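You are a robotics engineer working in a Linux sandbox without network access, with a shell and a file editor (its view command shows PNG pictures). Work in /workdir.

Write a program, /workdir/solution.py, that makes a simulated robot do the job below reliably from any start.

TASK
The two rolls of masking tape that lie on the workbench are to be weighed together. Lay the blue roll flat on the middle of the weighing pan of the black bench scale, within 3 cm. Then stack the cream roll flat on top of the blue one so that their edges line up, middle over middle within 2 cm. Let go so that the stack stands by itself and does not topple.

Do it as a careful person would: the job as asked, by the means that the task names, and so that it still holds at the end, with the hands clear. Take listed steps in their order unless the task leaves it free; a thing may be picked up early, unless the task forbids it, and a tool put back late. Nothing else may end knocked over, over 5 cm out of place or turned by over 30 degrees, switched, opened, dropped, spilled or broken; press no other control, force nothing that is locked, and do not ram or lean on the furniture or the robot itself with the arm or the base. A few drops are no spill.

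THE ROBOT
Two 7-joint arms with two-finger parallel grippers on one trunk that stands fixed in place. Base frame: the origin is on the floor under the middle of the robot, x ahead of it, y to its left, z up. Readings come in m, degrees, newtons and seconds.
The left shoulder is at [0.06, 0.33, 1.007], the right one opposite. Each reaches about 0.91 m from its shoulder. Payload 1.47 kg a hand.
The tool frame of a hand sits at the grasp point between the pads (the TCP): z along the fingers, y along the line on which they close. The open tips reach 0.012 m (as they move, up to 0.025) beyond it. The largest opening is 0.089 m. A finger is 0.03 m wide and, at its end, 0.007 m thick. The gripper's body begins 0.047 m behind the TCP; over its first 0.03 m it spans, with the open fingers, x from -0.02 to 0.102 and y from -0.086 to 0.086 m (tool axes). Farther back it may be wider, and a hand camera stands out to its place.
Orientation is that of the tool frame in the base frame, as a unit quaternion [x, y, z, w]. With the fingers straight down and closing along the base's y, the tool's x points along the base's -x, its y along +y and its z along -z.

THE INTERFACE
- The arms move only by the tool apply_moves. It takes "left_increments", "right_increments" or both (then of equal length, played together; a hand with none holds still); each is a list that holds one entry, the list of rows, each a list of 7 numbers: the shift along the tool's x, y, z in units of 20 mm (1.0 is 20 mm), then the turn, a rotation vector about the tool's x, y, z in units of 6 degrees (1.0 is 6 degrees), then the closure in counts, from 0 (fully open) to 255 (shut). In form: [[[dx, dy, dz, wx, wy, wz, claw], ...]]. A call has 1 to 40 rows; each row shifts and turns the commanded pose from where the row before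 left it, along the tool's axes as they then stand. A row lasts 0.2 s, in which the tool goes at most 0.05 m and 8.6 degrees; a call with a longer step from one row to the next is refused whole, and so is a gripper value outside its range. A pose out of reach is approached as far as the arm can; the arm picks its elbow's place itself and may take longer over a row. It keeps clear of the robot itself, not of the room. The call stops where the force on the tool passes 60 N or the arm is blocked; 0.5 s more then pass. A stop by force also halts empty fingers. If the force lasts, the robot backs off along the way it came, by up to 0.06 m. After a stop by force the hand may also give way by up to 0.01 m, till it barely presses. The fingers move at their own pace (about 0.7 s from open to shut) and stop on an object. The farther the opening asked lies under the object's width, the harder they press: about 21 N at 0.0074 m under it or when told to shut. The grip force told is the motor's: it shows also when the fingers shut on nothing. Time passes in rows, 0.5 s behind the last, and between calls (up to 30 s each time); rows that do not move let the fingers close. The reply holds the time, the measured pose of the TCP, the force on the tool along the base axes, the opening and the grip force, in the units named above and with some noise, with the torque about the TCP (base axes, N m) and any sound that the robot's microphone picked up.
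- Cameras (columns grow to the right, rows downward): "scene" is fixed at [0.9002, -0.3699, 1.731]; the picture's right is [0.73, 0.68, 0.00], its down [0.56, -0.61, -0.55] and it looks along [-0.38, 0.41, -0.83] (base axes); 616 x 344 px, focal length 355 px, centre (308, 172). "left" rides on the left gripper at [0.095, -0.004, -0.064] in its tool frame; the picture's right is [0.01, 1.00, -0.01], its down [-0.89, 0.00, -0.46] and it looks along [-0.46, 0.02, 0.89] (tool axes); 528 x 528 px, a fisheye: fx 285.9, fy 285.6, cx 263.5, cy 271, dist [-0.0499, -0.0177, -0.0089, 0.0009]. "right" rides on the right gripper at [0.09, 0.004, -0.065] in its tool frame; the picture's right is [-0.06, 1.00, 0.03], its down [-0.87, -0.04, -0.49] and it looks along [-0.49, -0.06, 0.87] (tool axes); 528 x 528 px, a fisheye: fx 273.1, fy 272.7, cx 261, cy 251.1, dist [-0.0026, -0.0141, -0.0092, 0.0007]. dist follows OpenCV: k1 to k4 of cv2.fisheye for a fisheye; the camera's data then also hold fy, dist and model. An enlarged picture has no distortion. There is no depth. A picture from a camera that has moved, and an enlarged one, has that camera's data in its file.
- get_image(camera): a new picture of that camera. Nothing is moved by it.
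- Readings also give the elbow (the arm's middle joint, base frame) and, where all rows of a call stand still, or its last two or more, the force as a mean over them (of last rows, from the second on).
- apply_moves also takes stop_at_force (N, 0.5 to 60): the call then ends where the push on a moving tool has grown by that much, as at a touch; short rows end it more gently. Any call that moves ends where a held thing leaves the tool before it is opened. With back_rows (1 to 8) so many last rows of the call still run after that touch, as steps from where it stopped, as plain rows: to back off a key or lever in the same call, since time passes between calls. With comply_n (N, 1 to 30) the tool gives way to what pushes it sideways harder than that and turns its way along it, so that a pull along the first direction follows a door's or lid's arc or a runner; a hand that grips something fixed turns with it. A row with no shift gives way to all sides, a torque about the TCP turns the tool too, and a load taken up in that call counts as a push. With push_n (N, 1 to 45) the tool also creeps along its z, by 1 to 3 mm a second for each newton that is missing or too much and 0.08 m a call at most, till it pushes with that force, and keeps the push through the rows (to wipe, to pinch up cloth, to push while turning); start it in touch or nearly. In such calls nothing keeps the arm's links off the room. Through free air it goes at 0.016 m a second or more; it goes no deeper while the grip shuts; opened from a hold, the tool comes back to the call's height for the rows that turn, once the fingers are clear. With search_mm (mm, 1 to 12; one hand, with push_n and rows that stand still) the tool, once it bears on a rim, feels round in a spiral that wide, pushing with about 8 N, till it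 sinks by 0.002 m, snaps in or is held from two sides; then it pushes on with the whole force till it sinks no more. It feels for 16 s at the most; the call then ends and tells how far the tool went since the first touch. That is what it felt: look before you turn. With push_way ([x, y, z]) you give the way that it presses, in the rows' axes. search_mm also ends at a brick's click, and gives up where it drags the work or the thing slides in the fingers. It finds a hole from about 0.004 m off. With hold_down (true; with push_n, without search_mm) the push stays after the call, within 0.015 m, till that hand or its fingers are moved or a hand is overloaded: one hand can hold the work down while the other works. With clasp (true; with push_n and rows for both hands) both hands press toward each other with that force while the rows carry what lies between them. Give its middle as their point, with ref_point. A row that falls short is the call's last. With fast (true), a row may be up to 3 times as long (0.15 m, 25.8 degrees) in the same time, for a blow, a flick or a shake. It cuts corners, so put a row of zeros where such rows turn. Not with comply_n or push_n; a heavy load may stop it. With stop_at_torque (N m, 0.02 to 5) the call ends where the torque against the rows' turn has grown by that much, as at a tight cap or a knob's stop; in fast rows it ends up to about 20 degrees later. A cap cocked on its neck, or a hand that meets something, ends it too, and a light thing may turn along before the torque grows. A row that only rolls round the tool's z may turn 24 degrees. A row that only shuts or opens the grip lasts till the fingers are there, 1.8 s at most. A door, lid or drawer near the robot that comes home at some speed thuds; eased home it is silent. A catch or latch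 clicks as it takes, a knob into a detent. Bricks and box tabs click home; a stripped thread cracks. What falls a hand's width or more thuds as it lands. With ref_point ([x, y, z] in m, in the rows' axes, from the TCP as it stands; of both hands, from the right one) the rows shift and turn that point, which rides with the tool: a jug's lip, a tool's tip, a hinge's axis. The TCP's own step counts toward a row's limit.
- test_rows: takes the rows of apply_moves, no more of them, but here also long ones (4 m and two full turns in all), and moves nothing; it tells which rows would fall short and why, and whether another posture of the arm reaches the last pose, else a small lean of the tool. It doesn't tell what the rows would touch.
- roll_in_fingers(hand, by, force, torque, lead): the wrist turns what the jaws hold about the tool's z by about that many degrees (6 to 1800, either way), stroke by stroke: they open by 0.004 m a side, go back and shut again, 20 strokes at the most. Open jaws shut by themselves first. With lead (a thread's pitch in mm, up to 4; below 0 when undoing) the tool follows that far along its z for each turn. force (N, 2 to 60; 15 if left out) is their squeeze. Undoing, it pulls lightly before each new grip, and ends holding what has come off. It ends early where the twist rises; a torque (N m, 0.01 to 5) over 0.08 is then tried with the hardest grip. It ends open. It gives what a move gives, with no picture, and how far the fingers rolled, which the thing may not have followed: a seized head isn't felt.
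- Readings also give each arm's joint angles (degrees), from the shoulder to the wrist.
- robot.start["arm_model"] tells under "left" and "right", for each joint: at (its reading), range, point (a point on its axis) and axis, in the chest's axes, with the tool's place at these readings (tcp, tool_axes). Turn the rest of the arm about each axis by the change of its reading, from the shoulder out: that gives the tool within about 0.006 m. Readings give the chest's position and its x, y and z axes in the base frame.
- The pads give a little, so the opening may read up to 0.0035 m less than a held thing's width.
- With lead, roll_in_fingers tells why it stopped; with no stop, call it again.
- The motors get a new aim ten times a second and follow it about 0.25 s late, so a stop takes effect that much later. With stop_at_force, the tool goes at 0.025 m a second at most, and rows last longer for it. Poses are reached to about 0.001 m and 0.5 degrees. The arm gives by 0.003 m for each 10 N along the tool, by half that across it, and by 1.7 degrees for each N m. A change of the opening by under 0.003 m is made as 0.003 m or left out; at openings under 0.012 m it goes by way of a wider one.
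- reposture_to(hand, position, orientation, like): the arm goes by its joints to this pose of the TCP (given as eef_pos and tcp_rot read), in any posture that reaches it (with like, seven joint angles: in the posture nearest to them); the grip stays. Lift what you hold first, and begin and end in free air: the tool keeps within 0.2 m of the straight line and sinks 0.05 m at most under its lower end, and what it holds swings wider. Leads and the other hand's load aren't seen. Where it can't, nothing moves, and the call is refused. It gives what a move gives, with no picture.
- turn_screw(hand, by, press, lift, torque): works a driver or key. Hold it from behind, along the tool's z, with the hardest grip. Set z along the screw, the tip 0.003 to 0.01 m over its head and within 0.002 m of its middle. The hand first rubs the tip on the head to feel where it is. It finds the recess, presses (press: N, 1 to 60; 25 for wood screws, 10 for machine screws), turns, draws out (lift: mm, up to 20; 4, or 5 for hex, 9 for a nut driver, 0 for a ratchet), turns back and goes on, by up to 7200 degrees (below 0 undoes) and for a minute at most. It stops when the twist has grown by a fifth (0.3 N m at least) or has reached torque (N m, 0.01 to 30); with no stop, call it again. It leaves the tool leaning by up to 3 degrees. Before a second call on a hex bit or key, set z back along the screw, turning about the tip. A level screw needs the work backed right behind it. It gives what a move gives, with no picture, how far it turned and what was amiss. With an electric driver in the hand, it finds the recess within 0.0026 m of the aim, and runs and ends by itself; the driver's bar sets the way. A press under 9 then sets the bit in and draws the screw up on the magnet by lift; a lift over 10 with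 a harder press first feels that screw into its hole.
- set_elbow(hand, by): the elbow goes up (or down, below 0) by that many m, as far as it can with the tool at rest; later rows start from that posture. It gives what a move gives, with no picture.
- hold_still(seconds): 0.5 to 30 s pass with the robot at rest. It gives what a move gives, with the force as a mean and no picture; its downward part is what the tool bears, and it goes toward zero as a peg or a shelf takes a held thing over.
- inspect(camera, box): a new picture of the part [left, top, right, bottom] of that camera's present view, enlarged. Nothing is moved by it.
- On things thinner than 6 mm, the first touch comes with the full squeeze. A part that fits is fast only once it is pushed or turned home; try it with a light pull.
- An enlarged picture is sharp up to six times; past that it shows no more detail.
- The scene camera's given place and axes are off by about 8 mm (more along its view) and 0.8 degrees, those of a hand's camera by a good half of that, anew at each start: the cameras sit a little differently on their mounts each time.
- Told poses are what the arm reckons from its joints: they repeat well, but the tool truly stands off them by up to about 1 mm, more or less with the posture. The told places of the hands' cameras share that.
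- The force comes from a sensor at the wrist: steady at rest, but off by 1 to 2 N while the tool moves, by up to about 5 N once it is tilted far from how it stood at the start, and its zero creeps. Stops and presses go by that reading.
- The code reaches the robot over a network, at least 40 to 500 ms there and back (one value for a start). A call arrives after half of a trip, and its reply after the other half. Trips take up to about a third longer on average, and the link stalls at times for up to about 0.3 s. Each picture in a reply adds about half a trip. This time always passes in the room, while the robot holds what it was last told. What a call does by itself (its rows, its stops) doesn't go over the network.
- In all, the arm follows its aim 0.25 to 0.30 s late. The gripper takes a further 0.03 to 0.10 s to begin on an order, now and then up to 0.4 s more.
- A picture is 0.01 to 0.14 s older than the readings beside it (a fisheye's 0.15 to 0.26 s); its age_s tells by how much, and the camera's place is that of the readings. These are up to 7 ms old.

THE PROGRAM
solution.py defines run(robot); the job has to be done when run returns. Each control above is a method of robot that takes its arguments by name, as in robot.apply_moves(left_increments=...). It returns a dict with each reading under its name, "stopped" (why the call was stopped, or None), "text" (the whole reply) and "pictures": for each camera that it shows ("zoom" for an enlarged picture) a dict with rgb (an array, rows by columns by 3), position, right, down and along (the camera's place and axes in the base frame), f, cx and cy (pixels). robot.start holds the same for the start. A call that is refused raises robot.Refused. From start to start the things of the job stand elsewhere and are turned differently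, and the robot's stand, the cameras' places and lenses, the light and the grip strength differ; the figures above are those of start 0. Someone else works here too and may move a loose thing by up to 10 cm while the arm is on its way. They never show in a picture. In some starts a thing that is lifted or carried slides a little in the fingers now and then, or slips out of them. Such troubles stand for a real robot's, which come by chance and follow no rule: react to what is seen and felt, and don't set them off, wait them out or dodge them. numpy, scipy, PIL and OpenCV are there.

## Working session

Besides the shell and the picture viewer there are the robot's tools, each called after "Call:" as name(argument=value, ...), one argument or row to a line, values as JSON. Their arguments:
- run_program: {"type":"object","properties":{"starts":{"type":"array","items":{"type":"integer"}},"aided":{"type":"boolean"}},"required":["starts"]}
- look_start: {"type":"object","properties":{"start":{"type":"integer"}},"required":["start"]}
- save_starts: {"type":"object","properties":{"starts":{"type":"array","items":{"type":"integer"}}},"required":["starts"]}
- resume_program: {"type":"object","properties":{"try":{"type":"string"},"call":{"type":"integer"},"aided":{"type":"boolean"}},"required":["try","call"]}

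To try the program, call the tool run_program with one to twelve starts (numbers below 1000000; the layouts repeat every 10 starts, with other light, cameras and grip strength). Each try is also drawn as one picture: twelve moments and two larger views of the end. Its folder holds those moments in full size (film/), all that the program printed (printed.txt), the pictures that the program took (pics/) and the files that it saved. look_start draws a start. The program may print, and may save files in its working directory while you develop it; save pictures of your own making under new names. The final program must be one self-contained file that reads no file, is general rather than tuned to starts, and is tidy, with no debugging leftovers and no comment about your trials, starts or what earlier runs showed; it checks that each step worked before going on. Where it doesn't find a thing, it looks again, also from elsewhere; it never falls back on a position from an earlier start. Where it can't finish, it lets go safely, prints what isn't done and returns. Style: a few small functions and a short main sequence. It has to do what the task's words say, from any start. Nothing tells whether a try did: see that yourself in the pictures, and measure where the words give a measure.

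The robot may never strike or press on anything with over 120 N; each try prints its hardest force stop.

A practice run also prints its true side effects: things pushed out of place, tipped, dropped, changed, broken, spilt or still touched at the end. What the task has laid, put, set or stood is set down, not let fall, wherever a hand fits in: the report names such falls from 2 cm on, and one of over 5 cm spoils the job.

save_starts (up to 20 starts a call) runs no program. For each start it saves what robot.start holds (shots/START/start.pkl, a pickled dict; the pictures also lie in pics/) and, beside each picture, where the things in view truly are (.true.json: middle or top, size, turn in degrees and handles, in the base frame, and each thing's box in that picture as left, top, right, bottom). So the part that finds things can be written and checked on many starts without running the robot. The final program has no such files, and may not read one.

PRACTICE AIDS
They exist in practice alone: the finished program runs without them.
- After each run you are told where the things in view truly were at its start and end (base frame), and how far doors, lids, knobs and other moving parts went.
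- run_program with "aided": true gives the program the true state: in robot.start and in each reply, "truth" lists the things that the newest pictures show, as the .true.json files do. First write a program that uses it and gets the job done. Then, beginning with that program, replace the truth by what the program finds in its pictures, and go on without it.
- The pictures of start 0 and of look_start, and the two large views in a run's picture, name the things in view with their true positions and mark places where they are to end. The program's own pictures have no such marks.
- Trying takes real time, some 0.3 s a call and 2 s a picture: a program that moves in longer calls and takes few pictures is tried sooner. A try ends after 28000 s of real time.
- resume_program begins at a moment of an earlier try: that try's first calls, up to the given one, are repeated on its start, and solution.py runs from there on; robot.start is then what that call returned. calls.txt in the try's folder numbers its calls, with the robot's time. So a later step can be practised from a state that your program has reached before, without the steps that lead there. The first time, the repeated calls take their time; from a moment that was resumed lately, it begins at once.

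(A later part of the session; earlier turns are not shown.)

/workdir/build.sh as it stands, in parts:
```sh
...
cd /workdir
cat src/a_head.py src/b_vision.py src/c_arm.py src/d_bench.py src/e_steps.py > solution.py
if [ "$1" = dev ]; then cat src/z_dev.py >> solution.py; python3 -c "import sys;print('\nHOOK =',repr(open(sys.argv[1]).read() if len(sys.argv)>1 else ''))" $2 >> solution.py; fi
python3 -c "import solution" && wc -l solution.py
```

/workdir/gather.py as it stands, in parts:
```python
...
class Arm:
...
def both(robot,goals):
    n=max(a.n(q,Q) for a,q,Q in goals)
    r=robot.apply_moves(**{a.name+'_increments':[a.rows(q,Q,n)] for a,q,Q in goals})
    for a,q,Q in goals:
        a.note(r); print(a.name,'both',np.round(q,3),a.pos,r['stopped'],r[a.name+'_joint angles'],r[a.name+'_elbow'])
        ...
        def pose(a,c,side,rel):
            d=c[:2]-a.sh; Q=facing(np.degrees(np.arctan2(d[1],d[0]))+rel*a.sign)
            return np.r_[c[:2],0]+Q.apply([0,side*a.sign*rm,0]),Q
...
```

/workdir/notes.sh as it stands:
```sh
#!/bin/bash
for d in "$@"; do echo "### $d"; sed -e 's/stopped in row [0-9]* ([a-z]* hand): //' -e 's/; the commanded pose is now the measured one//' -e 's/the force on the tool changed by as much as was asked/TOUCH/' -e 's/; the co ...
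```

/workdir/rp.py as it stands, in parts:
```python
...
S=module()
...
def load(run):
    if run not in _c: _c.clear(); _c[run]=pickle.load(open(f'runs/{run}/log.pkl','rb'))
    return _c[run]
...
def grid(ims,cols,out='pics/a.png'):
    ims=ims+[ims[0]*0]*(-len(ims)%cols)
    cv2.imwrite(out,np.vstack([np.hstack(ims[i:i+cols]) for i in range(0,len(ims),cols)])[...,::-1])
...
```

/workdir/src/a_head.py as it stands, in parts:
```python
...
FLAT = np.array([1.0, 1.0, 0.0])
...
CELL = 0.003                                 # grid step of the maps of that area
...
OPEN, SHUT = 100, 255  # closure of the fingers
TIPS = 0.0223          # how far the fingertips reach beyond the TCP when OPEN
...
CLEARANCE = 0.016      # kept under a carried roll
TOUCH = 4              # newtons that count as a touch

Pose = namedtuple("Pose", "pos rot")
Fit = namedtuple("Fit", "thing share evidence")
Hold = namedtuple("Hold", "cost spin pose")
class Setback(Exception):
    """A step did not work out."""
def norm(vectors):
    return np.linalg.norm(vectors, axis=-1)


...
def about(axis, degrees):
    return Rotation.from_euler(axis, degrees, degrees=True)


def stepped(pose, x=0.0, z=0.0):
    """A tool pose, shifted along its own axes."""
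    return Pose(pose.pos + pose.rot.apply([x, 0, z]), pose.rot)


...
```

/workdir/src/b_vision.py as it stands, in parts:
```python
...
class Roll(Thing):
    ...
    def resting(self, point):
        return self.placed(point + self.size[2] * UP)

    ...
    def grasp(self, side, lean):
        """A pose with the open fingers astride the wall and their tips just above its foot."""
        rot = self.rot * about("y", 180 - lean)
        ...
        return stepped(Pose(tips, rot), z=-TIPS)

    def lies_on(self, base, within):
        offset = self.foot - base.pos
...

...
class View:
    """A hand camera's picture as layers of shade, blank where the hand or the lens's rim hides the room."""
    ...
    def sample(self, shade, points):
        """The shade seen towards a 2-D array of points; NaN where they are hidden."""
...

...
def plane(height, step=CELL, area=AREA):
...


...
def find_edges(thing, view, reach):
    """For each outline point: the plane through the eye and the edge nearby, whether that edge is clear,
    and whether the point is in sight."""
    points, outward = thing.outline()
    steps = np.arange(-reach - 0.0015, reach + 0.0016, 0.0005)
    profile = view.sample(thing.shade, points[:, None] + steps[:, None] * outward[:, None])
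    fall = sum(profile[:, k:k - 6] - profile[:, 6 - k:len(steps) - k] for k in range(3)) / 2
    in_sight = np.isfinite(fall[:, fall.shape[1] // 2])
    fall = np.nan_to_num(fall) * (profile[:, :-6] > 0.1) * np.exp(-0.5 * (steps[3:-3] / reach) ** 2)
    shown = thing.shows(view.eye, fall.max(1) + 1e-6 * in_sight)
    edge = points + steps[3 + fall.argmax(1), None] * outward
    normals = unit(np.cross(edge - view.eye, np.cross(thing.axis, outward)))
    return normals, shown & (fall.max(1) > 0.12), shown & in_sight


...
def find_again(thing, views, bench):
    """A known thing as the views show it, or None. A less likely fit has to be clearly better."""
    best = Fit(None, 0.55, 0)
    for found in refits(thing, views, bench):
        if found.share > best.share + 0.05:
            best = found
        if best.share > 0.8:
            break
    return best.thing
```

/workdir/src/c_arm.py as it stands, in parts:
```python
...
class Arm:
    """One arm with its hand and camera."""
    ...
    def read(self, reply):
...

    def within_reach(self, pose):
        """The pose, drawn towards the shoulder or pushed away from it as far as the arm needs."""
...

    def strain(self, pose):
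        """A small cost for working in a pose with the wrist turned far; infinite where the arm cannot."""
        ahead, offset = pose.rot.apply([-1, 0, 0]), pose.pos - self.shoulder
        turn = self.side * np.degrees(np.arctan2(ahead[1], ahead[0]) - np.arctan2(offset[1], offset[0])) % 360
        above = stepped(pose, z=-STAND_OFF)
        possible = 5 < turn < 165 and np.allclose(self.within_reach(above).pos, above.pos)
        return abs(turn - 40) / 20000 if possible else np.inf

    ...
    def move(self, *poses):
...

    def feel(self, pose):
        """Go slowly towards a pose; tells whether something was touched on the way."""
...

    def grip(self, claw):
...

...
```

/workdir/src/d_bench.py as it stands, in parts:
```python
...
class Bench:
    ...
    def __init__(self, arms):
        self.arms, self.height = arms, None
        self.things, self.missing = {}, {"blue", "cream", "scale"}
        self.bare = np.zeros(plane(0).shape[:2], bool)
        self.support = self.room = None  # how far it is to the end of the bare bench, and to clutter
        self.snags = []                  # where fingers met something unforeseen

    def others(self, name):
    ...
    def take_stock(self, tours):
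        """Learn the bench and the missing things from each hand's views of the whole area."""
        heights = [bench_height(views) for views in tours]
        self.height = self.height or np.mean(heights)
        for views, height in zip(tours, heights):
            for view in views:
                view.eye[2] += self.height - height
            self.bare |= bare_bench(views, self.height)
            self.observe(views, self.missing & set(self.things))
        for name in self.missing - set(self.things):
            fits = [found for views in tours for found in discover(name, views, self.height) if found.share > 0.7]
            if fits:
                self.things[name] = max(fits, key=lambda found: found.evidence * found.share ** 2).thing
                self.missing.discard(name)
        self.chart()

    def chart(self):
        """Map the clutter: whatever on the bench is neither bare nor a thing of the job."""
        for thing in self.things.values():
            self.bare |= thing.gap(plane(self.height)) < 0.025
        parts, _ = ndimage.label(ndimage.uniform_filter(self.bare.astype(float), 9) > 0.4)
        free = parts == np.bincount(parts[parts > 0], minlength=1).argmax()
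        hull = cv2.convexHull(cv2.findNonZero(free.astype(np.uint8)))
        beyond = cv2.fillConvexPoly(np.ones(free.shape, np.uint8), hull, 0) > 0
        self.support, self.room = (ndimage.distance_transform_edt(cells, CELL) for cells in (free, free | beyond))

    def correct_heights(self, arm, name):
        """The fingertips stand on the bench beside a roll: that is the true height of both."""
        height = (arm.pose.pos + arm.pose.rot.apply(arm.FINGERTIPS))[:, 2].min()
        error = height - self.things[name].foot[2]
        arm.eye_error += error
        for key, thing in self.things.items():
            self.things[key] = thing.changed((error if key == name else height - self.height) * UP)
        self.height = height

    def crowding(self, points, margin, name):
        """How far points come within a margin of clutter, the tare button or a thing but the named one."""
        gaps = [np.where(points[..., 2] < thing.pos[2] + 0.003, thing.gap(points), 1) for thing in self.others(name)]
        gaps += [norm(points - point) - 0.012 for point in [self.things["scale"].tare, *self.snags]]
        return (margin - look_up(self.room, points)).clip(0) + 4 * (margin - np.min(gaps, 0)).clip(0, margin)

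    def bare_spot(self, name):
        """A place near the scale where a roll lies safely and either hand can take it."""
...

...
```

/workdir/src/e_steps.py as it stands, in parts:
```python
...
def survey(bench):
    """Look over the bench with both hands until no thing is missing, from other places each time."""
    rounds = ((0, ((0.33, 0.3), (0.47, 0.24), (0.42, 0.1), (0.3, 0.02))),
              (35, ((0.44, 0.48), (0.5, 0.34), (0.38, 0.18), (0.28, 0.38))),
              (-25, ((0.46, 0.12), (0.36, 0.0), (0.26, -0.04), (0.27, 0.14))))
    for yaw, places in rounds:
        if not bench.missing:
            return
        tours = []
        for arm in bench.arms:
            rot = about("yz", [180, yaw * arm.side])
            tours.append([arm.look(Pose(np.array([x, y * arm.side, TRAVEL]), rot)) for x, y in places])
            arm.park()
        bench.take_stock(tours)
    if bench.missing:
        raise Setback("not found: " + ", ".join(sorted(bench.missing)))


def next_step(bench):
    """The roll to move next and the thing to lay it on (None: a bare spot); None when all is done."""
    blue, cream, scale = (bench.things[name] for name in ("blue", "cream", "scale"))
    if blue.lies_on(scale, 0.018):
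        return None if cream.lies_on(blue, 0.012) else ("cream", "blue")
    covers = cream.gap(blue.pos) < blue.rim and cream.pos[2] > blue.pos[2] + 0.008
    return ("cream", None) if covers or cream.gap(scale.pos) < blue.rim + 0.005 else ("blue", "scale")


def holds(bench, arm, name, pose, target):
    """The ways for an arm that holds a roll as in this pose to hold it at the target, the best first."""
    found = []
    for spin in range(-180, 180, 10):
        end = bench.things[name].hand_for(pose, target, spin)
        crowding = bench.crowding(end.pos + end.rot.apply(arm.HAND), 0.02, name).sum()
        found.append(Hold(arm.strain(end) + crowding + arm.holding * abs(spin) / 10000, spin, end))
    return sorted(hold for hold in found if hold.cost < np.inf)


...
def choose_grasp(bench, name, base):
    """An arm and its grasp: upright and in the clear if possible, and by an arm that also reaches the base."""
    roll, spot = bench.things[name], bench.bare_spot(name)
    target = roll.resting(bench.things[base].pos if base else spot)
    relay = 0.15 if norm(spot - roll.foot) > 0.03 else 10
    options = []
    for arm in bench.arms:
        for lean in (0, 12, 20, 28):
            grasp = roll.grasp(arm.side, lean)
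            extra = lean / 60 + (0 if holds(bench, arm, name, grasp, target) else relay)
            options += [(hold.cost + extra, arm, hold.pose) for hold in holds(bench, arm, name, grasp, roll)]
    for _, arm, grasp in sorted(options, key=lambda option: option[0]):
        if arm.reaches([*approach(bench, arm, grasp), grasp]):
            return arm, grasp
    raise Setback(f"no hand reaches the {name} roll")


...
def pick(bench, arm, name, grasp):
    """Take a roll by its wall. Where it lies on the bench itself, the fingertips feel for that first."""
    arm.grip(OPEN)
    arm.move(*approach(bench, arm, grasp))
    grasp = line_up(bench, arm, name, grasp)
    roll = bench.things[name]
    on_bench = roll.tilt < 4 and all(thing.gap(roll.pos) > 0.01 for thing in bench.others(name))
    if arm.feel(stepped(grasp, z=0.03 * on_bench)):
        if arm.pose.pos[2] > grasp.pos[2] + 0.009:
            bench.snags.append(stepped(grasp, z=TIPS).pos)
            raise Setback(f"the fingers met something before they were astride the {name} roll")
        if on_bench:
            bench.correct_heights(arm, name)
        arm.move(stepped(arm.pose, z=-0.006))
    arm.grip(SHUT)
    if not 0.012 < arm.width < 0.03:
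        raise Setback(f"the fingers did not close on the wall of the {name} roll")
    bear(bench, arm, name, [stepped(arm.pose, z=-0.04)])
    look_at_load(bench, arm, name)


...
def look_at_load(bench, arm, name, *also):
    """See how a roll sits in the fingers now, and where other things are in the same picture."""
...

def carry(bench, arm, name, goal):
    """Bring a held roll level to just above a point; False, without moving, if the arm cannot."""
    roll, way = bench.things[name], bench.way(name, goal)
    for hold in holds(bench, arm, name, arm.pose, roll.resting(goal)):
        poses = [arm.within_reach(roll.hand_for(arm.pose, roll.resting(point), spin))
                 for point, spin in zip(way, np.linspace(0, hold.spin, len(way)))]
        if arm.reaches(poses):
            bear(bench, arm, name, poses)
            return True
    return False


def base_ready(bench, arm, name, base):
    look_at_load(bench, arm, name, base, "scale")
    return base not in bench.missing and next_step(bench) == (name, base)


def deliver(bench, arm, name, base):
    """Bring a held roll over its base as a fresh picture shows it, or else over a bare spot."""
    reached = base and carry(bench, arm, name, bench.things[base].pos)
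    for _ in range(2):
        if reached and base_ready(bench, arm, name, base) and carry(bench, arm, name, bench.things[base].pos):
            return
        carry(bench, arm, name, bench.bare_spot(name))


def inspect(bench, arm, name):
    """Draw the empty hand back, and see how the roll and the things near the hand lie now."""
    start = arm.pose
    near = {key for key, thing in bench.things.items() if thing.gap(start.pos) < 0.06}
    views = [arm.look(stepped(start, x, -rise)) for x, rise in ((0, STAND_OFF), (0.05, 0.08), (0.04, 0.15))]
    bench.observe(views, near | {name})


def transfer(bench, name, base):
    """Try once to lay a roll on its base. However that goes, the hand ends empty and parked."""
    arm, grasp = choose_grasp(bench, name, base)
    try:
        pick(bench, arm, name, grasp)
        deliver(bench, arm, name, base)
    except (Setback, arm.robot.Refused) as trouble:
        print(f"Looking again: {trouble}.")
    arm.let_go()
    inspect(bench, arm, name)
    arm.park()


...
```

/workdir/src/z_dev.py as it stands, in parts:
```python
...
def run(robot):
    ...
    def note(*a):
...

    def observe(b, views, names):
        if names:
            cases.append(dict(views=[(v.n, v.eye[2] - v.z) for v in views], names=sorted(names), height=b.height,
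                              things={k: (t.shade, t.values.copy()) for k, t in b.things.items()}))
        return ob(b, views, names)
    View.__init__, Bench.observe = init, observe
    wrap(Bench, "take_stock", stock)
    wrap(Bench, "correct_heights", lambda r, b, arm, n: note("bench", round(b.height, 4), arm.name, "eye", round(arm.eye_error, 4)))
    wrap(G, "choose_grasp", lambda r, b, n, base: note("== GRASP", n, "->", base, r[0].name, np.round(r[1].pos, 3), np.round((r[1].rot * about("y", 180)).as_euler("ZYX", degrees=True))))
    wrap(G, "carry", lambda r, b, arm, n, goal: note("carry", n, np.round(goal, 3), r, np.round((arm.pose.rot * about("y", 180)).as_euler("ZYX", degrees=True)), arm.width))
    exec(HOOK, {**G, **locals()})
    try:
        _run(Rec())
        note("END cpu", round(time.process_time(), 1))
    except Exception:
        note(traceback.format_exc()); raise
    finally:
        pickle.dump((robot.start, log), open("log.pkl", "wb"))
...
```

View /workdir/pics/a.png

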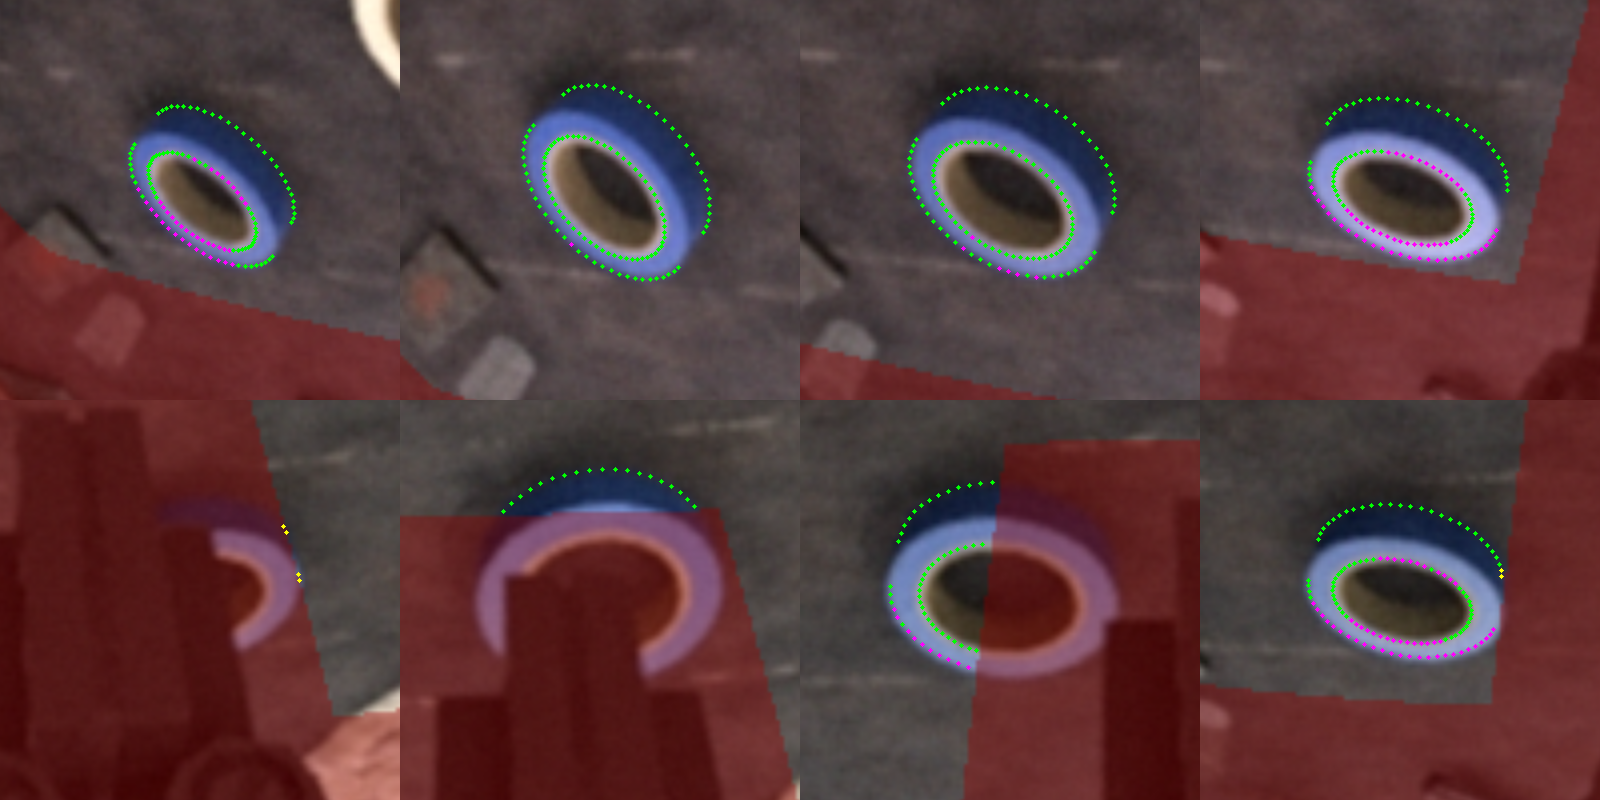

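```bash
cd /workdir && python3 - <<'EOF'
def edit(p,*pairs):
    s=open(p).read()
    for a,b in pairs:
        assert a in s,(p,a); s=s.replace(a,b)
    open(p,'w').write(s)
edit('src/b_vision.py',
("    return normals, shown & (fall.max(1) > 0.12), shown & in_sight",
 "    clear = fall.max(1) > 0.025 / max(norm(thing.pos - view.eye), 0.22)\n    return normals, shown & clear, shown & in_sight"),
("best.share > 0.8:","best.share > 0.88:"))
edit('src/a_head.py',("TOUCH = 4              # newtons that count as a touch\n","TOUCH = 4              # newtons that count as a touch\nTURNS = (40, 10, 80, 130)  # outward turns of the wrist to work with, the handiest first\n"))
edit('src/c_arm.py',
('''    def strain(self, pose):
        """A small cost for working in a pose with the wrist turned far; infinite where the arm cannot."""''',
'''    def strain(self, pose, liked_turn):
        """A small cost for the wrist's turn in a pose; infinite where the arm cannot work in it."""'''),
("abs(turn - 40) / 20000","abs(turn - liked_turn) / 10000"))
edit('src/d_bench.py',
("        self.snags = []                  # where fingers met something unforeseen\n",""),
("self.support = self.room = None  #","self.setbacks = 0\n        self.support = self.room = None  #"),
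('''        for views, height in zip(tours, heights):
            for view in views:''','''        for arm, views, height in zip(self.arms, tours, heights):
            if not self.things:
                arm.eye_error += self.height - height
            for view in views:'''),
('''        beyond = cv2.fillConvexPoly(np.ones(free.shape, np.uint8), hull, 0) > 0
        self.support, self.room = (ndimage.distance_transform_edt(cells, CELL) for cells in (free, free | beyond))
''','''        edge = ndimage.maximum_filter(cv2.fillConvexPoly(np.ones(free.shape, np.uint8), hull, 0), 31) > 0
        self.support, self.room = (ndimage.distance_transform_edt(cells, CELL) for cells in (free, free | edge))
'''),
("        free = parts == np.bincount(parts[parts > 0], minlength=1).argmax()\n","        free = ndimage.grey_closing(parts == np.bincount(parts[parts > 0], minlength=1).argmax(), 6)\n"),
('''        gaps += [norm(points - point) - 0.012 for point in [self.things["scale"].tare, *self.snags]]
''','''        gaps.append(norm(points - self.things["scale"].tare) - 0.012)
'''))
s=open('src/e_steps.py').read()
a=s.index('def base_ready'); b=s.index('def inspect')
s=s[:a]+'''def bring_over(bench, arm, name, base):
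    """Carry a roll over its base until a picture shows them lined up; False where that cannot be done."""
    for turn in np.repeat(TURNS, 3):
        if base == "blue" and not blue_in_place(bench) or not carry(bench, arm, name, bench.things[base].pos, turn):
            break
        look_at_load(bench, arm, name, base, "scale")
        if base not in bench.missing and norm((bench.things[name].foot - bench.things[base].pos) * FLAT) < 0.003:
            return True
    return False


'''+s[b:]
open('src/e_steps.py','w').write(s)
edit('src/e_steps.py',
('rot = about("yz", [180, yaw * arm.side])','rot = about("yz", [165, yaw * arm.side])'),
('''((0.33, 0.3), (0.47, 0.24), (0.42, 0.1), (0.3, 0.02))''','''((0.36, 0.3), (0.55, 0.26), (0.5, 0.1), (0.34, 0.04))'''),
('''((0.44, 0.48), (0.5, 0.34), (0.38, 0.18), (0.28, 0.38))''','''((0.5, 0.48), (0.55, 0.3), (0.42, 0.14), (0.32, 0.36))'''),
('''((0.46, 0.12), (0.36, 0.0), (0.26, -0.04), (0.27, 0.14))''','''((0.53, 0.14), (0.42, 0.0), (0.28, -0.02), (0.3, 0.15))'''),
('''def next_step(bench):''','''def blue_in_place(bench):
    return bench.things["blue"].lies_on(bench.things["scale"], 0.018)


def next_step(bench):'''),
("if blue.lies_on(scale, 0.018):","if blue_in_place(bench):"),
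("cream.lies_on(blue, 0.012)","cream.lies_on(blue, 0.01)"),
("def holds(bench, arm, name, pose, target):","def holds(bench, arm, name, pose, target, turn):"),
("Hold(arm.strain(end) + crowding + arm.holding * abs(spin) / 10000, spin, end)","Hold(arm.strain(end, turn) + crowding + arm.holding * abs(spin) / 20000, spin, end)"),
("    roll, spot = bench.things[name], bench.bare_spot(name)\n","    roll, spot, turn = bench.things[name], bench.bare_spot(name), TURNS[bench.setbacks // 2 % len(TURNS)]\n"),
("name, grasp, target) else","name, grasp, target, turn) else"),
("name, grasp, roll)]","name, grasp, roll, turn)]"),
('''    if arm.feel(stepped(grasp, z=0.03 * on_bench)):
        if arm.pose.pos[2] > grasp.pos[2] + 0.009:
            bench.snags.append(stepped(grasp, z=TIPS).pos)
            raise Setback(f"the fingers met something before they were astride the {name} roll")
        if on_bench:
            bench.correct_heights(arm, name)
        arm.move(stepped(arm.pose, z=-0.006))
    arm.grip(SHUT)
    if not 0.012 < arm.width < 0.03:
        raise Setback(f"the fingers did not close on the wall of the {name} roll")
''','''    touched = arm.feel(stepped(grasp, z=0.035 * on_bench))
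    lowest = (arm.pose.pos + arm.pose.rot.apply(arm.FINGERTIPS))[:, 2].min()
    if touched:
        arm.move(stepped(arm.pose, z=-0.006))
    arm.grip(SHUT)
    if not 0.012 < arm.width < 0.03:
        raise Setback(f"the fingers did not close on the wall of the {name} roll")
    if touched and on_bench:
        bench.correct_heights(arm, name, lowest)
'''),
("def carry(bench, arm, name, goal):","def carry(bench, arm, name, goal, turn=TURNS[0]):"),
("roll.resting(goal)):","roll.resting(goal), turn):"),
('''        deliver(bench, arm, name, base)
''','''        if not (base and bring_over(bench, arm, name, base)):
            carry(bench, arm, name, bench.bare_spot(name))
'''),
('''        print(f"Looking again: {trouble}.")
''','''        bench.setbacks += 1
        print(f"Looking again: {trouble}.")
'''))
edit('src/d_bench.py',('''    def correct_heights(self, arm, name):
        """The fingertips stand on the bench beside a roll: that is the true height of both."""
        height = (arm.pose.pos + arm.pose.rot.apply(arm.FINGERTIPS))[:, 2].min()
''','''    def correct_heights(self, arm, name, height):
        """Replace seen heights by the one at which the fingertips felt the bench beside a roll."""
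'''))
edit('src/z_dev.py',("lambda r, b, arm, n: note(\"bench\"","lambda r, b, arm, n, h: note(\"bench\""),("lambda r, b, arm, n, goal:","lambda r, b, arm, n, goal, *_:"))
open('ed.py','w').write('''def edit(p,*pairs):
    s=open(p).read()
    for a,b in pairs:
        assert a in s,(p,a); s=s.replace(a,b)
    open(p,'w').write(s)
''')
EOF
./build.sh dev
```

```text
839 solution.py
```

Call:
run_program(
  starts=[18,19,20,21,22,23,24,25],
  aided=true,
)

```text
start 18: the program ran to its end; ended at 201 s after 134 calls; force stops 0; side effects: none; picture: runs/006_start18/film.png
truly, at the start (base frame, m): masking tape middle [0.729, -0.137, 0.952], turned 84.0 degrees; bench scale pan top [0.669, 0.157, 0.958], turned -87.0 degrees; masking tape middle [0.578, -0.258, 0.952], turned -72.0 degrees; bench scale tare button middle [0.561, 0.091, 0.959], slid to -0.0 (shut 0.0, open 0.002); bench scale middle [0.65, 0.156, 0.949], turned -87.0 degrees
truly, at the end (base frame, m): masking tape middle [0.669, 0.159, 0.972], turned 106.0 degrees; bench scale pan top [0.669, 0.157, 0.958], turned -87.0 degrees; masking tape middle [0.67, 0.159, 0.999], turned -27.0 degrees
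truly, parts that move: bench scale tare button slides from 0 (shut) to 2 (open) mm: -0 at the start, -0 to -0 on the way, -0 at the end
Looking again: the blue roll is not where it was.
Done: the blue roll lies on the middle of the pan, the cream roll on it.

start 19: the program ran to its end; ended at 113 s after 74 calls; force stops 0; side effects: none; picture: runs/006_start19/film.png
truly, at the start (base frame, m): masking tape middle [0.549, -0.199, 0.821], turned -89.0 degrees; bench scale pan top [0.495, 0.197, 0.826], turned -81.0 degrees; masking tape middle [0.437, 0.021, 0.821], turned 130.0 degrees; bench scale tare button middle [0.408, 0.132, 0.827], slid to -0.0 (shut 0.0, open 0.002); lid middle [0.605, -0.43, 1.001], turned -17.0 degrees; bench scale middle [0.479, 0.195, 0.817], turned -81.0 degrees; motor oil bottle middle [0.605, -0.43, 0.908], turned -17.0 degrees; measuring beaker middle [0.744, -0.301, 0.832], turned -143.0 degrees
truly, at the end (base frame, m): masking tape middle [0.491, 0.2, 0.837], turned -56.0 degrees; bench scale pan top [0.495, 0.197, 0.826], turned -81.0 degrees; masking tape middle [0.493, 0.201, 0.861], turned 134.0 degrees; lid middle [0.605, -0.43, 1.001], turned -17.0 degrees
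truly, parts that move: bench scale tare button slides from 0 (shut) to 2 (open) mm: -0 at the start, -0 to -0 on the way, -0 at the end
Done: the blue roll lies on the middle of the pan, the cream roll on it.

start 20: the program ran to its end; ended at 191 s after 115 calls; force stops 0; side effects: none; picture: runs/006_start20/film.png
truly, at the start (base frame, m): masking tape middle [0.605, 0.072, 0.941], turned 4.0 degrees; bench scale pan top [0.663, 0.248, 0.947], turned -89.0 degrees; masking tape middle [0.687, -0.177, 0.941], turned -134.0 degrees; bench scale tare button middle [0.554, 0.188, 0.948], slid to -0.0 (shut 0.0, open 0.002); bench scale middle [0.644, 0.248, 0.938], turned -89.0 degrees; lid middle [0.628, 0.491, 1.185], turned -62.0 degrees
truly, at the end (base frame, m): masking tape middle [0.661, 0.248, 0.96], turned 30.0 degrees; bench scale pan top [0.663, 0.248, 0.947], turned -89.0 degrees; masking tape middle [0.663, 0.247, 0.987], turned -94.0 degrees; lid middle [0.628, 0.491, 1.185], turned -62.0 degrees; deionised water bottle middle [0.628, 0.491, 1.06], turned -62.0 degrees
truly, parts that move: bench scale tare button slides from 0 (shut) to 2 (open) mm: -0 at the start, -0 to -0 on the way, -0 at the end
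Looking again: the blue roll is not where it was.
Done: the blue roll lies on the middle of the pan, the cream roll on it.

start 21: the program ran to its end; ended at 229 s after 136 calls; force stops 0; side effects: none; picture: runs/006_start21/film.png
truly, at the start (base frame, m): masking tape middle [0.733, -0.145, 0.942], turned 9.0 degrees; bench scale pan top [0.678, 0.137, 0.948], turned -90.0 degrees; masking tape middle [0.588, -0.24, 0.942], turned 154.0 degrees; bench scale tare button middle [0.567, 0.079, 0.949], slid to -0.0 (shut 0.0, open 0.002); lid middle [0.612, 0.362, 1.164], turned -94.0 degrees; motor oil bottle middle [0.612, 0.362, 1.05], turned -94.0 degrees; bench scale middle [0.659, 0.137, 0.939], turned -90.0 degrees
truly, at the end (base frame, m): masking tape middle [0.674, 0.14, 0.961], turned 28.0 degrees; bench scale pan top [0.678, 0.137, 0.948], turned -90.0 degrees; masking tape middle [0.675, 0.137, 0.988], turned -176.0 degrees; lid middle [0.612, 0.362, 1.164], turned -94.0 degrees; motor oil bottle middle [0.612, 0.362, 1.05], turned -94.0 degrees
truly, parts that move: bench scale tare button slides from 0 (shut) to 2 (open) mm: -0 at the start, -0 to -0 on the way, -0 at the end
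Looking again: the blue roll is not where it was.
Done: the blue roll lies on the middle of the pan, the cream roll on it.

start 22: the program ran to its end; ended at 734 s after 466 calls; force stops 0; side effects: none; picture: runs/006_start22/film.png
truly, at the start (base frame, m): masking tape middle [0.391, 0.107, 0.843], turned 98.0 degrees; bench scale pan top [0.346, 0.28, 0.849], turned -90.0 degrees; masking tape middle [0.296, -0.005, 0.843], turned -52.0 degrees; lid middle [0.478, 0.495, 0.968], turned 168.0 degrees; penetrating oil can middle [0.478, 0.495, 0.903], turned 168.0 degrees; jointing paste tube middle [0.628, -0.004, 0.844], turned -104.0 degrees; measuring beaker middle [0.483, -0.219, 0.855], turned -45.0 degrees; bench scale middle [0.329, 0.28, 0.84], turned -90.0 degrees; yellow spout middle [0.626, 0.101, 0.837], turned -121.0 degrees; red screwdriver middle [0.677, 0.019, 0.838], turned 98.0 degrees; yellow oil can middle [0.693, 0.092, 0.86], turned 24.0 degrees; oily rag middle [0.698, 0.017, 0.834], its own corners [[0.563, 0.128, 0.832], [0.569, -0.156, 0.832], [0.887, -0.02, 0.832], [0.757, 0.209, 0.833]], 100% lying open; black pump head middle [0.718, 0.077, 0.856], turned 24.0 degrees; oil can trigger middle [0.747, 0.063, 0.88], turned to -0.0 degrees (shut 0.0, open 12.0); bench scale tare button middle [0.248, 0.228, 0.85], slid to -0.0 (shut 0.0, open 0.002); crumpled tissue middle [0.723, -0.128, 0.839], its own corners [[0.695, -0.103, 0.833], [0.702, -0.138, 0.834], [0.747, -0.168, 0.833], [0.729, -0.099, 0.834]], 91% lying open
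truly, at the end (base frame, m): masking tape middle [0.452, 0.107, 0.843], turned 154.0 degrees; bench scale pan top [0.346, 0.28, 0.849], turned -90.0 degrees; masking tape middle [0.296, -0.005, 0.843], turned -52.0 degrees; lid middle [0.478, 0.495, 0.968], turned 168.0 degrees; penetrating oil can middle [0.478, 0.495, 0.903], turned 168.0 degrees
truly, parts that move: oil can trigger turns from 0 (shut) to 12 (open) degrees: -0 at the start, -0 to -0 on the way, -0 at the end; bench scale tare button slides from 0 (shut) to 2 (open) mm: -0 at the start, -0 to -0 on the way, -0 at the end; pump outlet turns from 0 (shut) to 4 (open) degrees: -0 at the start, -0 to -0 on the way, -0 at the end
Not done: laying the blue roll on the pan and stacking the cream roll on the blue one (too many attempts).

start 23: the program ran to its end; ended at 793 s after 490 calls; force stops 0; side effects: none; picture: runs/006_start23/film.png
truly, at the start (base frame, m): masking tape middle [0.446, -0.12, 0.932], turned 81.0 degrees; bench scale pan top [0.396, 0.258, 0.938], turned -89.0 degrees; masking tape middle [0.297, -0.066, 0.932], turned -63.0 degrees; measuring beaker middle [0.595, -0.329, 0.945], turned -142.0 degrees; cross-head screwdriver middle [0.752, -0.29, 0.931], turned 38.0 degrees; bench scale tare button middle [0.289, 0.198, 0.939], slid to -0.0 (shut 0.0, open 0.002); bench scale middle [0.377, 0.258, 0.929], turned -89.0 degrees; green bottle cap middle [0.811, -0.502, 1.088], turned -157.0 degrees; steel flat bar middle [0.582, -0.592, 0.925], turned -122.0 degrees; black cover plate middle [0.798, -0.222, 0.92], turned -88.0 degrees; machine oil bottle middle [0.811, -0.502, 1.007], turned -157.0 degrees; lid middle [0.643, 0.278, 1.085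], turned 160.0 degrees; thickest hex key middle [0.803, -0.153, 0.923], turned 4.0 degrees; crumpled tissue middle [0.8, -0.153, 0.928], its own corners [[0.769, -0.125, 0.921], [0.775, -0.164, 0.921], [0.824, -0.199, 0.921], [0.807, -0.122, 0.921]], 91% lying open; penetrating oil can middle [0.643, 0.278, 1.007], turned 160.0 degrees; thin hex key middle [0.902, -0.241, 0.922], turned 109.0 degrees
truly, at the end (base frame, m): masking tape middle [0.394, 0.257, 0.951], turned 113.0 degrees; bench scale pan top [0.396, 0.258, 0.938], turned -89.0 degrees; masking tape middle [0.394, 0.056, 0.932], turned -143.0 degrees; funnel middle [0.481, 0.587, 0.984], turned 151.0 degrees; bench scale middle [0.377, 0.258, 0.929], turned -89.0 degrees; lid middle [0.643, 0.278, 1.085], turned 160.0 degrees; bench scale tare button middle [0.289, 0.198, 0.939], slid to -0.0 (shut 0.0, open 0.002)
truly, parts that move: bench scale tare button slides from 0 (shut) to 2 (open) mm: -0 at the start, -0 to -0 on the way, -0 at the end
Not done: stacking the cream roll on the blue one (too many attempts).

start 24: the program ran to its end; ended at 171 s after 113 calls; force stops 0; side effects: none; picture: runs/006_start24/film.png
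truly, at the start (base frame, m): masking tape middle [0.733, -0.192, 0.944], turned -43.0 degrees; bench scale pan top [0.687, 0.249, 0.949], turned -87.0 degrees; masking tape middle [0.564, 0.05, 0.944], turned 76.0 degrees; vice screw bar middle [0.481, -0.737, 0.979], turned to -0.0 degrees (shut 0.0, open 200.0); bench scale tare button middle [0.581, 0.186, 0.95], slid to -0.0 (shut 0.0, open 0.002); vice jaw middle [0.559, -0.731, 1.004], slid to -0.0 (shut 0.0, open 0.084); lid middle [0.656, -0.471, 1.14], turned 140.0 degrees; motor oil bottle middle [0.656, -0.471, 1.039], turned 140.0 degrees; bench scale middle [0.668, 0.248, 0.94], turned -87.0 degrees; lid middle [0.629, 0.46, 1.185], turned -31.0 degrees; deionised water bottle middle [0.629, 0.46, 1.062], turned -31.0 degrees
truly, at the end (base frame, m): masking tape middle [0.684, 0.248, 0.962], turned -6.0 degrees; bench scale pan top [0.687, 0.249, 0.949], turned -87.0 degrees; masking tape middle [0.685, 0.248, 0.989], turned 81.0 degrees; lid middle [0.629, 0.46, 1.185], turned -31.0 degrees; lid middle [0.656, -0.471, 1.14], turned 140.0 degrees; deionised water bottle middle [0.629, 0.46, 1.062], turned -31.0 degrees; vice screw bar middle [0.481, -0.737, 0.979], turned to -0.0 degrees (shut 0.0, open 200.0); motor oil bottle middle [0.656, -0.471, 1.039], turned 140.0 degrees
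truly, parts that move: vice screw bar turns from 0 (shut) to 200 (open) degrees: -0 at the start, -0 to -0 on the way, -0 at the end; bench scale tare button slides from 0 (shut) to 2 (open) mm: -0 at the start, -0 to -0 on the way, -0 at the end; vice jaw slides from 0 (shut) to 84 (open) mm: -0 at the start, -0 to -0 on the way, -0 at the end
Looking again: the blue roll is not where it was.
Done: the blue roll lies on the middle of the pan, the cream roll on it.

start 25: the program ran to its end; ended at 136 s after 77 calls; force stops 0; side effects: none; picture: runs/006_start25/film.png
truly, at the start (base frame, m): masking tape middle [0.48, -0.155, 0.937], turned 179.0 degrees; bench scale pan top [0.406, 0.124, 0.943], turned -92.0 degrees; masking tape middle [0.251, -0.271, 0.937], turned -63.0 degrees; bench scale tare button middle [0.296, 0.069, 0.944], slid to -0.0 (shut 0.0, open 0.002); bench scale middle [0.387, 0.124, 0.933], turned -92.0 degrees; deionised water bottle middle [0.638, 0.223, 1.047], turned 132.0 degrees; motor oil bottle middle [0.306, -0.535, 1.048], turned -125.0 degrees; measuring beaker middle [0.461, -0.5, 0.95], turned -95.0 degrees; jointing paste tube middle [0.705, -0.098, 0.938], turned -114.0 degrees; yellow spout middle [0.723, 0.017, 0.93], turned -131.0 degrees; cross-head screwdriver middle [0.679, -0.355, 0.936], turned 8.0 degrees
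truly, at the end (base frame, m): masking tape middle [0.405, 0.124, 0.956], turned -156.0 degrees; bench scale pan top [0.406, 0.124, 0.943], turned -92.0 degrees; masking tape middle [0.408, 0.123, 0.982], turned -22.0 degrees; lid middle [0.306, -0.535, 1.165], turned -125.0 degrees; motor oil bottle middle [0.306, -0.535, 1.048], turned -125.0 degrees; measuring beaker middle [0.461, -0.5, 0.95], turned -95.0 degrees; steel flat bar middle [0.439, -0.69, 0.93], turned -127.0 degrees
truly, parts that move: bench scale tare button slides from 0 (shut) to 2 (open) mm: -0 at the start, -0 to -0 on the way, -0 at the end
Done: the blue roll lies on the middle of the pan, the cream roll on it.
```

```bash
cd /workdir && W=330 ./notes.sh 006_start22 | head -16; W=300 ./notes.sh 006_start23 | grep -A9 -m1 "GRASP cream"; ./notes.sh 006_start23 | grep GRASP | head -5
```

```text
### 006_start22
[ 24 t= 39.2] stock 0.84 blue [0.388 0.103 0.85 ] tilt 0 err [-3 -4 7] tt 0 | cream [ 0.292 -0.005 0.85 ] tilt 0 err [-4 0 7] tt 0 | scale [0.905 0.147 0.859] err [ 559 -133 10] tt 0 b99 b0 b100 b0 b31 l0 l40 l42 l0 l54 l73 l58 l0 c0 c100 c22 c0 c100 c21 c24 [[47.1, 15.0, 23.0], [44.1, 19.7, 21.5], [236.7, 224.2, 18.0]]
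[ 25 t= 39.2] == GRASP blue -> scale right [0.395 0.059 0.868] [10. -0. -0.]
[ 29 t= 56.8] observe 1 blue [0.388 0.11 0.847] tilt 0 err [-3 3 4] tt 0 b100
[ 31 t= 58.1] observe 1 blue [0.388 0.11 0.847] tilt 0 err [-3 3 4] tt 0 b100
[ 32 t= 63.6] stopped right TOUCH [0.3957, 0.0658, 0.8539] [0.1, -0.3, 1.0] 0.054
[ 34 t= 66.1] bench 0.8315 right eye 0.0
[ 36 t= 67.4] observe 1 blue [0.385 0.112 0.884] tilt 0 err [-3 3 0] tt 0 b100
[ 36 t= 67.4] carry blue [0.905 0.147 0.851] False [10. 0. -0.] 0.0195
[ 38 t= 69.8] carry blue [0.45 0.1 0.832] True [10. 0. 0.] 0.0195
[ 39 t= 73.5] stopped right TOUCH [0.4605, 0.0545, 0.86] [0.2, 0.2, 0.1] 0.0195
[ 46 t= 79.5] observe 3 blue [0.45 0.099 0.844] tilt 0 err [-3 2 1] tt 0 b7 b100
[ 49 t= 84.9] == GRASP blue -> scale right [0.45 0.054 0.862] [0. 0. 0.]
[ 53 t= 94.4] observe 1 blue [0.451 0.1 0.843] tilt 0 err [-2 3 0] tt 0 b100
[ 54 t= 99.7] stopped right TOUCH [0.4519, 0.0547, 0.8542] [-0.4, 0.2, 0.5] 0.054
[ 56 t=102.1] bench 0.8316 right eye 0.0001
[ 73 t=119.9] == GRASP cream -> blue right [ 0.301 -0.119 0.951] [0. 0. 0.]
[ 77 t=127.7] observe 1 cream [ 0.303 -0.071 0.934] tilt 0 err [ 6 -5 2] tt 0 c99
[ 78 t=133.4] stopped right TOUCH [0.3021, -0.1187, 0.9414] [-0.1, -0.4, 0.5] 0.054
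[ 80 t=136.1] bench 0.9191 right eye 0.0052
[ 82 t=137.4] observe 1 cream [ 0.307 -0.077 0.972] tilt 0 err [ 6 -6 0] tt 0 c100
[ 82 t=137.4] carry cream [0.402 0.256 0.965] False [-0. 0. -0.] 0.0208
[ 84 t=140.8] carry cream [0.4 0.05 0.919] True [ 0. -0. -0.] 0.0208
[ 85 t=144.6] stopped right TOUCH [0.3946, 0.0091, 0.9479] [0.2, -0.4, 0.3] 0.0208
[ 92 t=151.1] observe 3 cream [0.399 0.051 0.931] tilt 0 err [ 5 -5 -1] tt 0 c17 c16 c44 c98
[ 95 t=155.7] == GRASP cream -> blue right [0.399 0.003 0.948] [-0. 0. -0.]
[ 45 t= 72.1] == GRASP blue -> scale right [ 0.433 -0.171 0.947] [-20. 0. 0.]
[ 73 t=119.9] == GRASP cream -> blue right [ 0.301 -0.119 0.951] [0. 0. 0.]
[ 95 t=155.7] == GRASP cream -> blue right [0.399 0.003 0.948] [-0. 0. -0.]
[117 t=190.8] == GRASP cream -> blue right [0.399 0.003 0.948] [0. 0. 0.]
[139 t=226.4] == GRASP cream -> blue right [0.399 0.002 0.948] [0. 0. 0.]
```

```bash
cd /workdir && cat > cover.py <<'EOF'
from rp import *
st,log=load('006_start22')
def views(name,lean,yaw,places):
    arm=S.Arm(types.SimpleNamespace(start=st),name); p0=st['pictures'][name]; P0=arm.pose; arm.width=0; out=[]
    for x,y in places:
        arm.pose=arm.within_reach(S.Pose(np.array([x,y*arm.side,S.TRAVEL]),S.about('yz',[180-lean,yaw*arm.side])))
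        T=arm.pose.rot*P0.rot.inv(); p=dict(p0)
        p['position']=arm.pose.pos+T.apply(np.array(p0['position'])-P0.pos)
        for k in ('right','down','along'): p[k]=T.apply(p0[k])
        out.append(S.View(p,arm))
        if name=='left': print(np.round(arm.pose.pos,2).tolist(),end=' ')
    return out
ims=[]
sets=[(15,0,((0.36, 0.3), (0.55, 0.26), (0.5, 0.1), (0.34, 0.04))),
      (10,0,((0.3, 0.3), (0.44, 0.3), (0.58, 0.22), (0.48, 0.06), (0.28, 0.08))),
      (10,35,((0.28,0.42),(0.5, 0.48), (0.58, 0.3), (0.42, 0.1), (0.26, 0.16))),
      (10,-25,((0.53, 0.12), (0.42, 0.0), (0.22, -0.02), (0.24, 0.16),(0.4,0.18)))]
rows=[[],[]]
for s in sets:
    VV=[views(n,*s) for n in ('left','right')]; print()
    for r,z in zip(rows,(0.83,0.96)):
        P=S.plane(z); c=np.max([sum(np.isfinite(v.sample('light',P))&(S.norm((P-v.eye)*S.FLAT)<1.5*(v.eye[2]-z)) for v in V) for V in VV],0)
        im=np.array([[0,0,0],[200,0,0],[200,200,0],[0,150,0],[0,200,0],[0,255,0]],np.uint8)[c]
        for x in (0.2,0.5,0.8): im[int((x-0.1)/0.003)]=255
        for y in (-0.4,0,0.4): im[:,int((y+0.7)/0.003)]=255
        r.append(im)
grid(rows[0]+rows[1],len(sets))
EOF
python3 cover.py
```

```text
[0.36, 0.3, 1.29] [0.55, 0.26, 1.29] [0.5, 0.1, 1.29] [0.34, 0.04, 1.29] 
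[0.3, 0.3, 1.29] [0.44, 0.3, 1.29] [0.52, 0.23, 1.29] [0.45, 0.08, 1.29] [0.28, 0.08, 1.29] 
[0.28, 0.42, 1.29] [0.5, 0.48, 1.29] [0.52, 0.3, 1.29] [0.42, 0.1, 1.29] [0.26, 0.16, 1.29] 
[0.49, 0.14, 1.29] [0.41, 0.01, 1.29] [0.22, -0.02, 1.29] [0.24, 0.16, 1.29] [0.4, 0.18, 1.29] 
```

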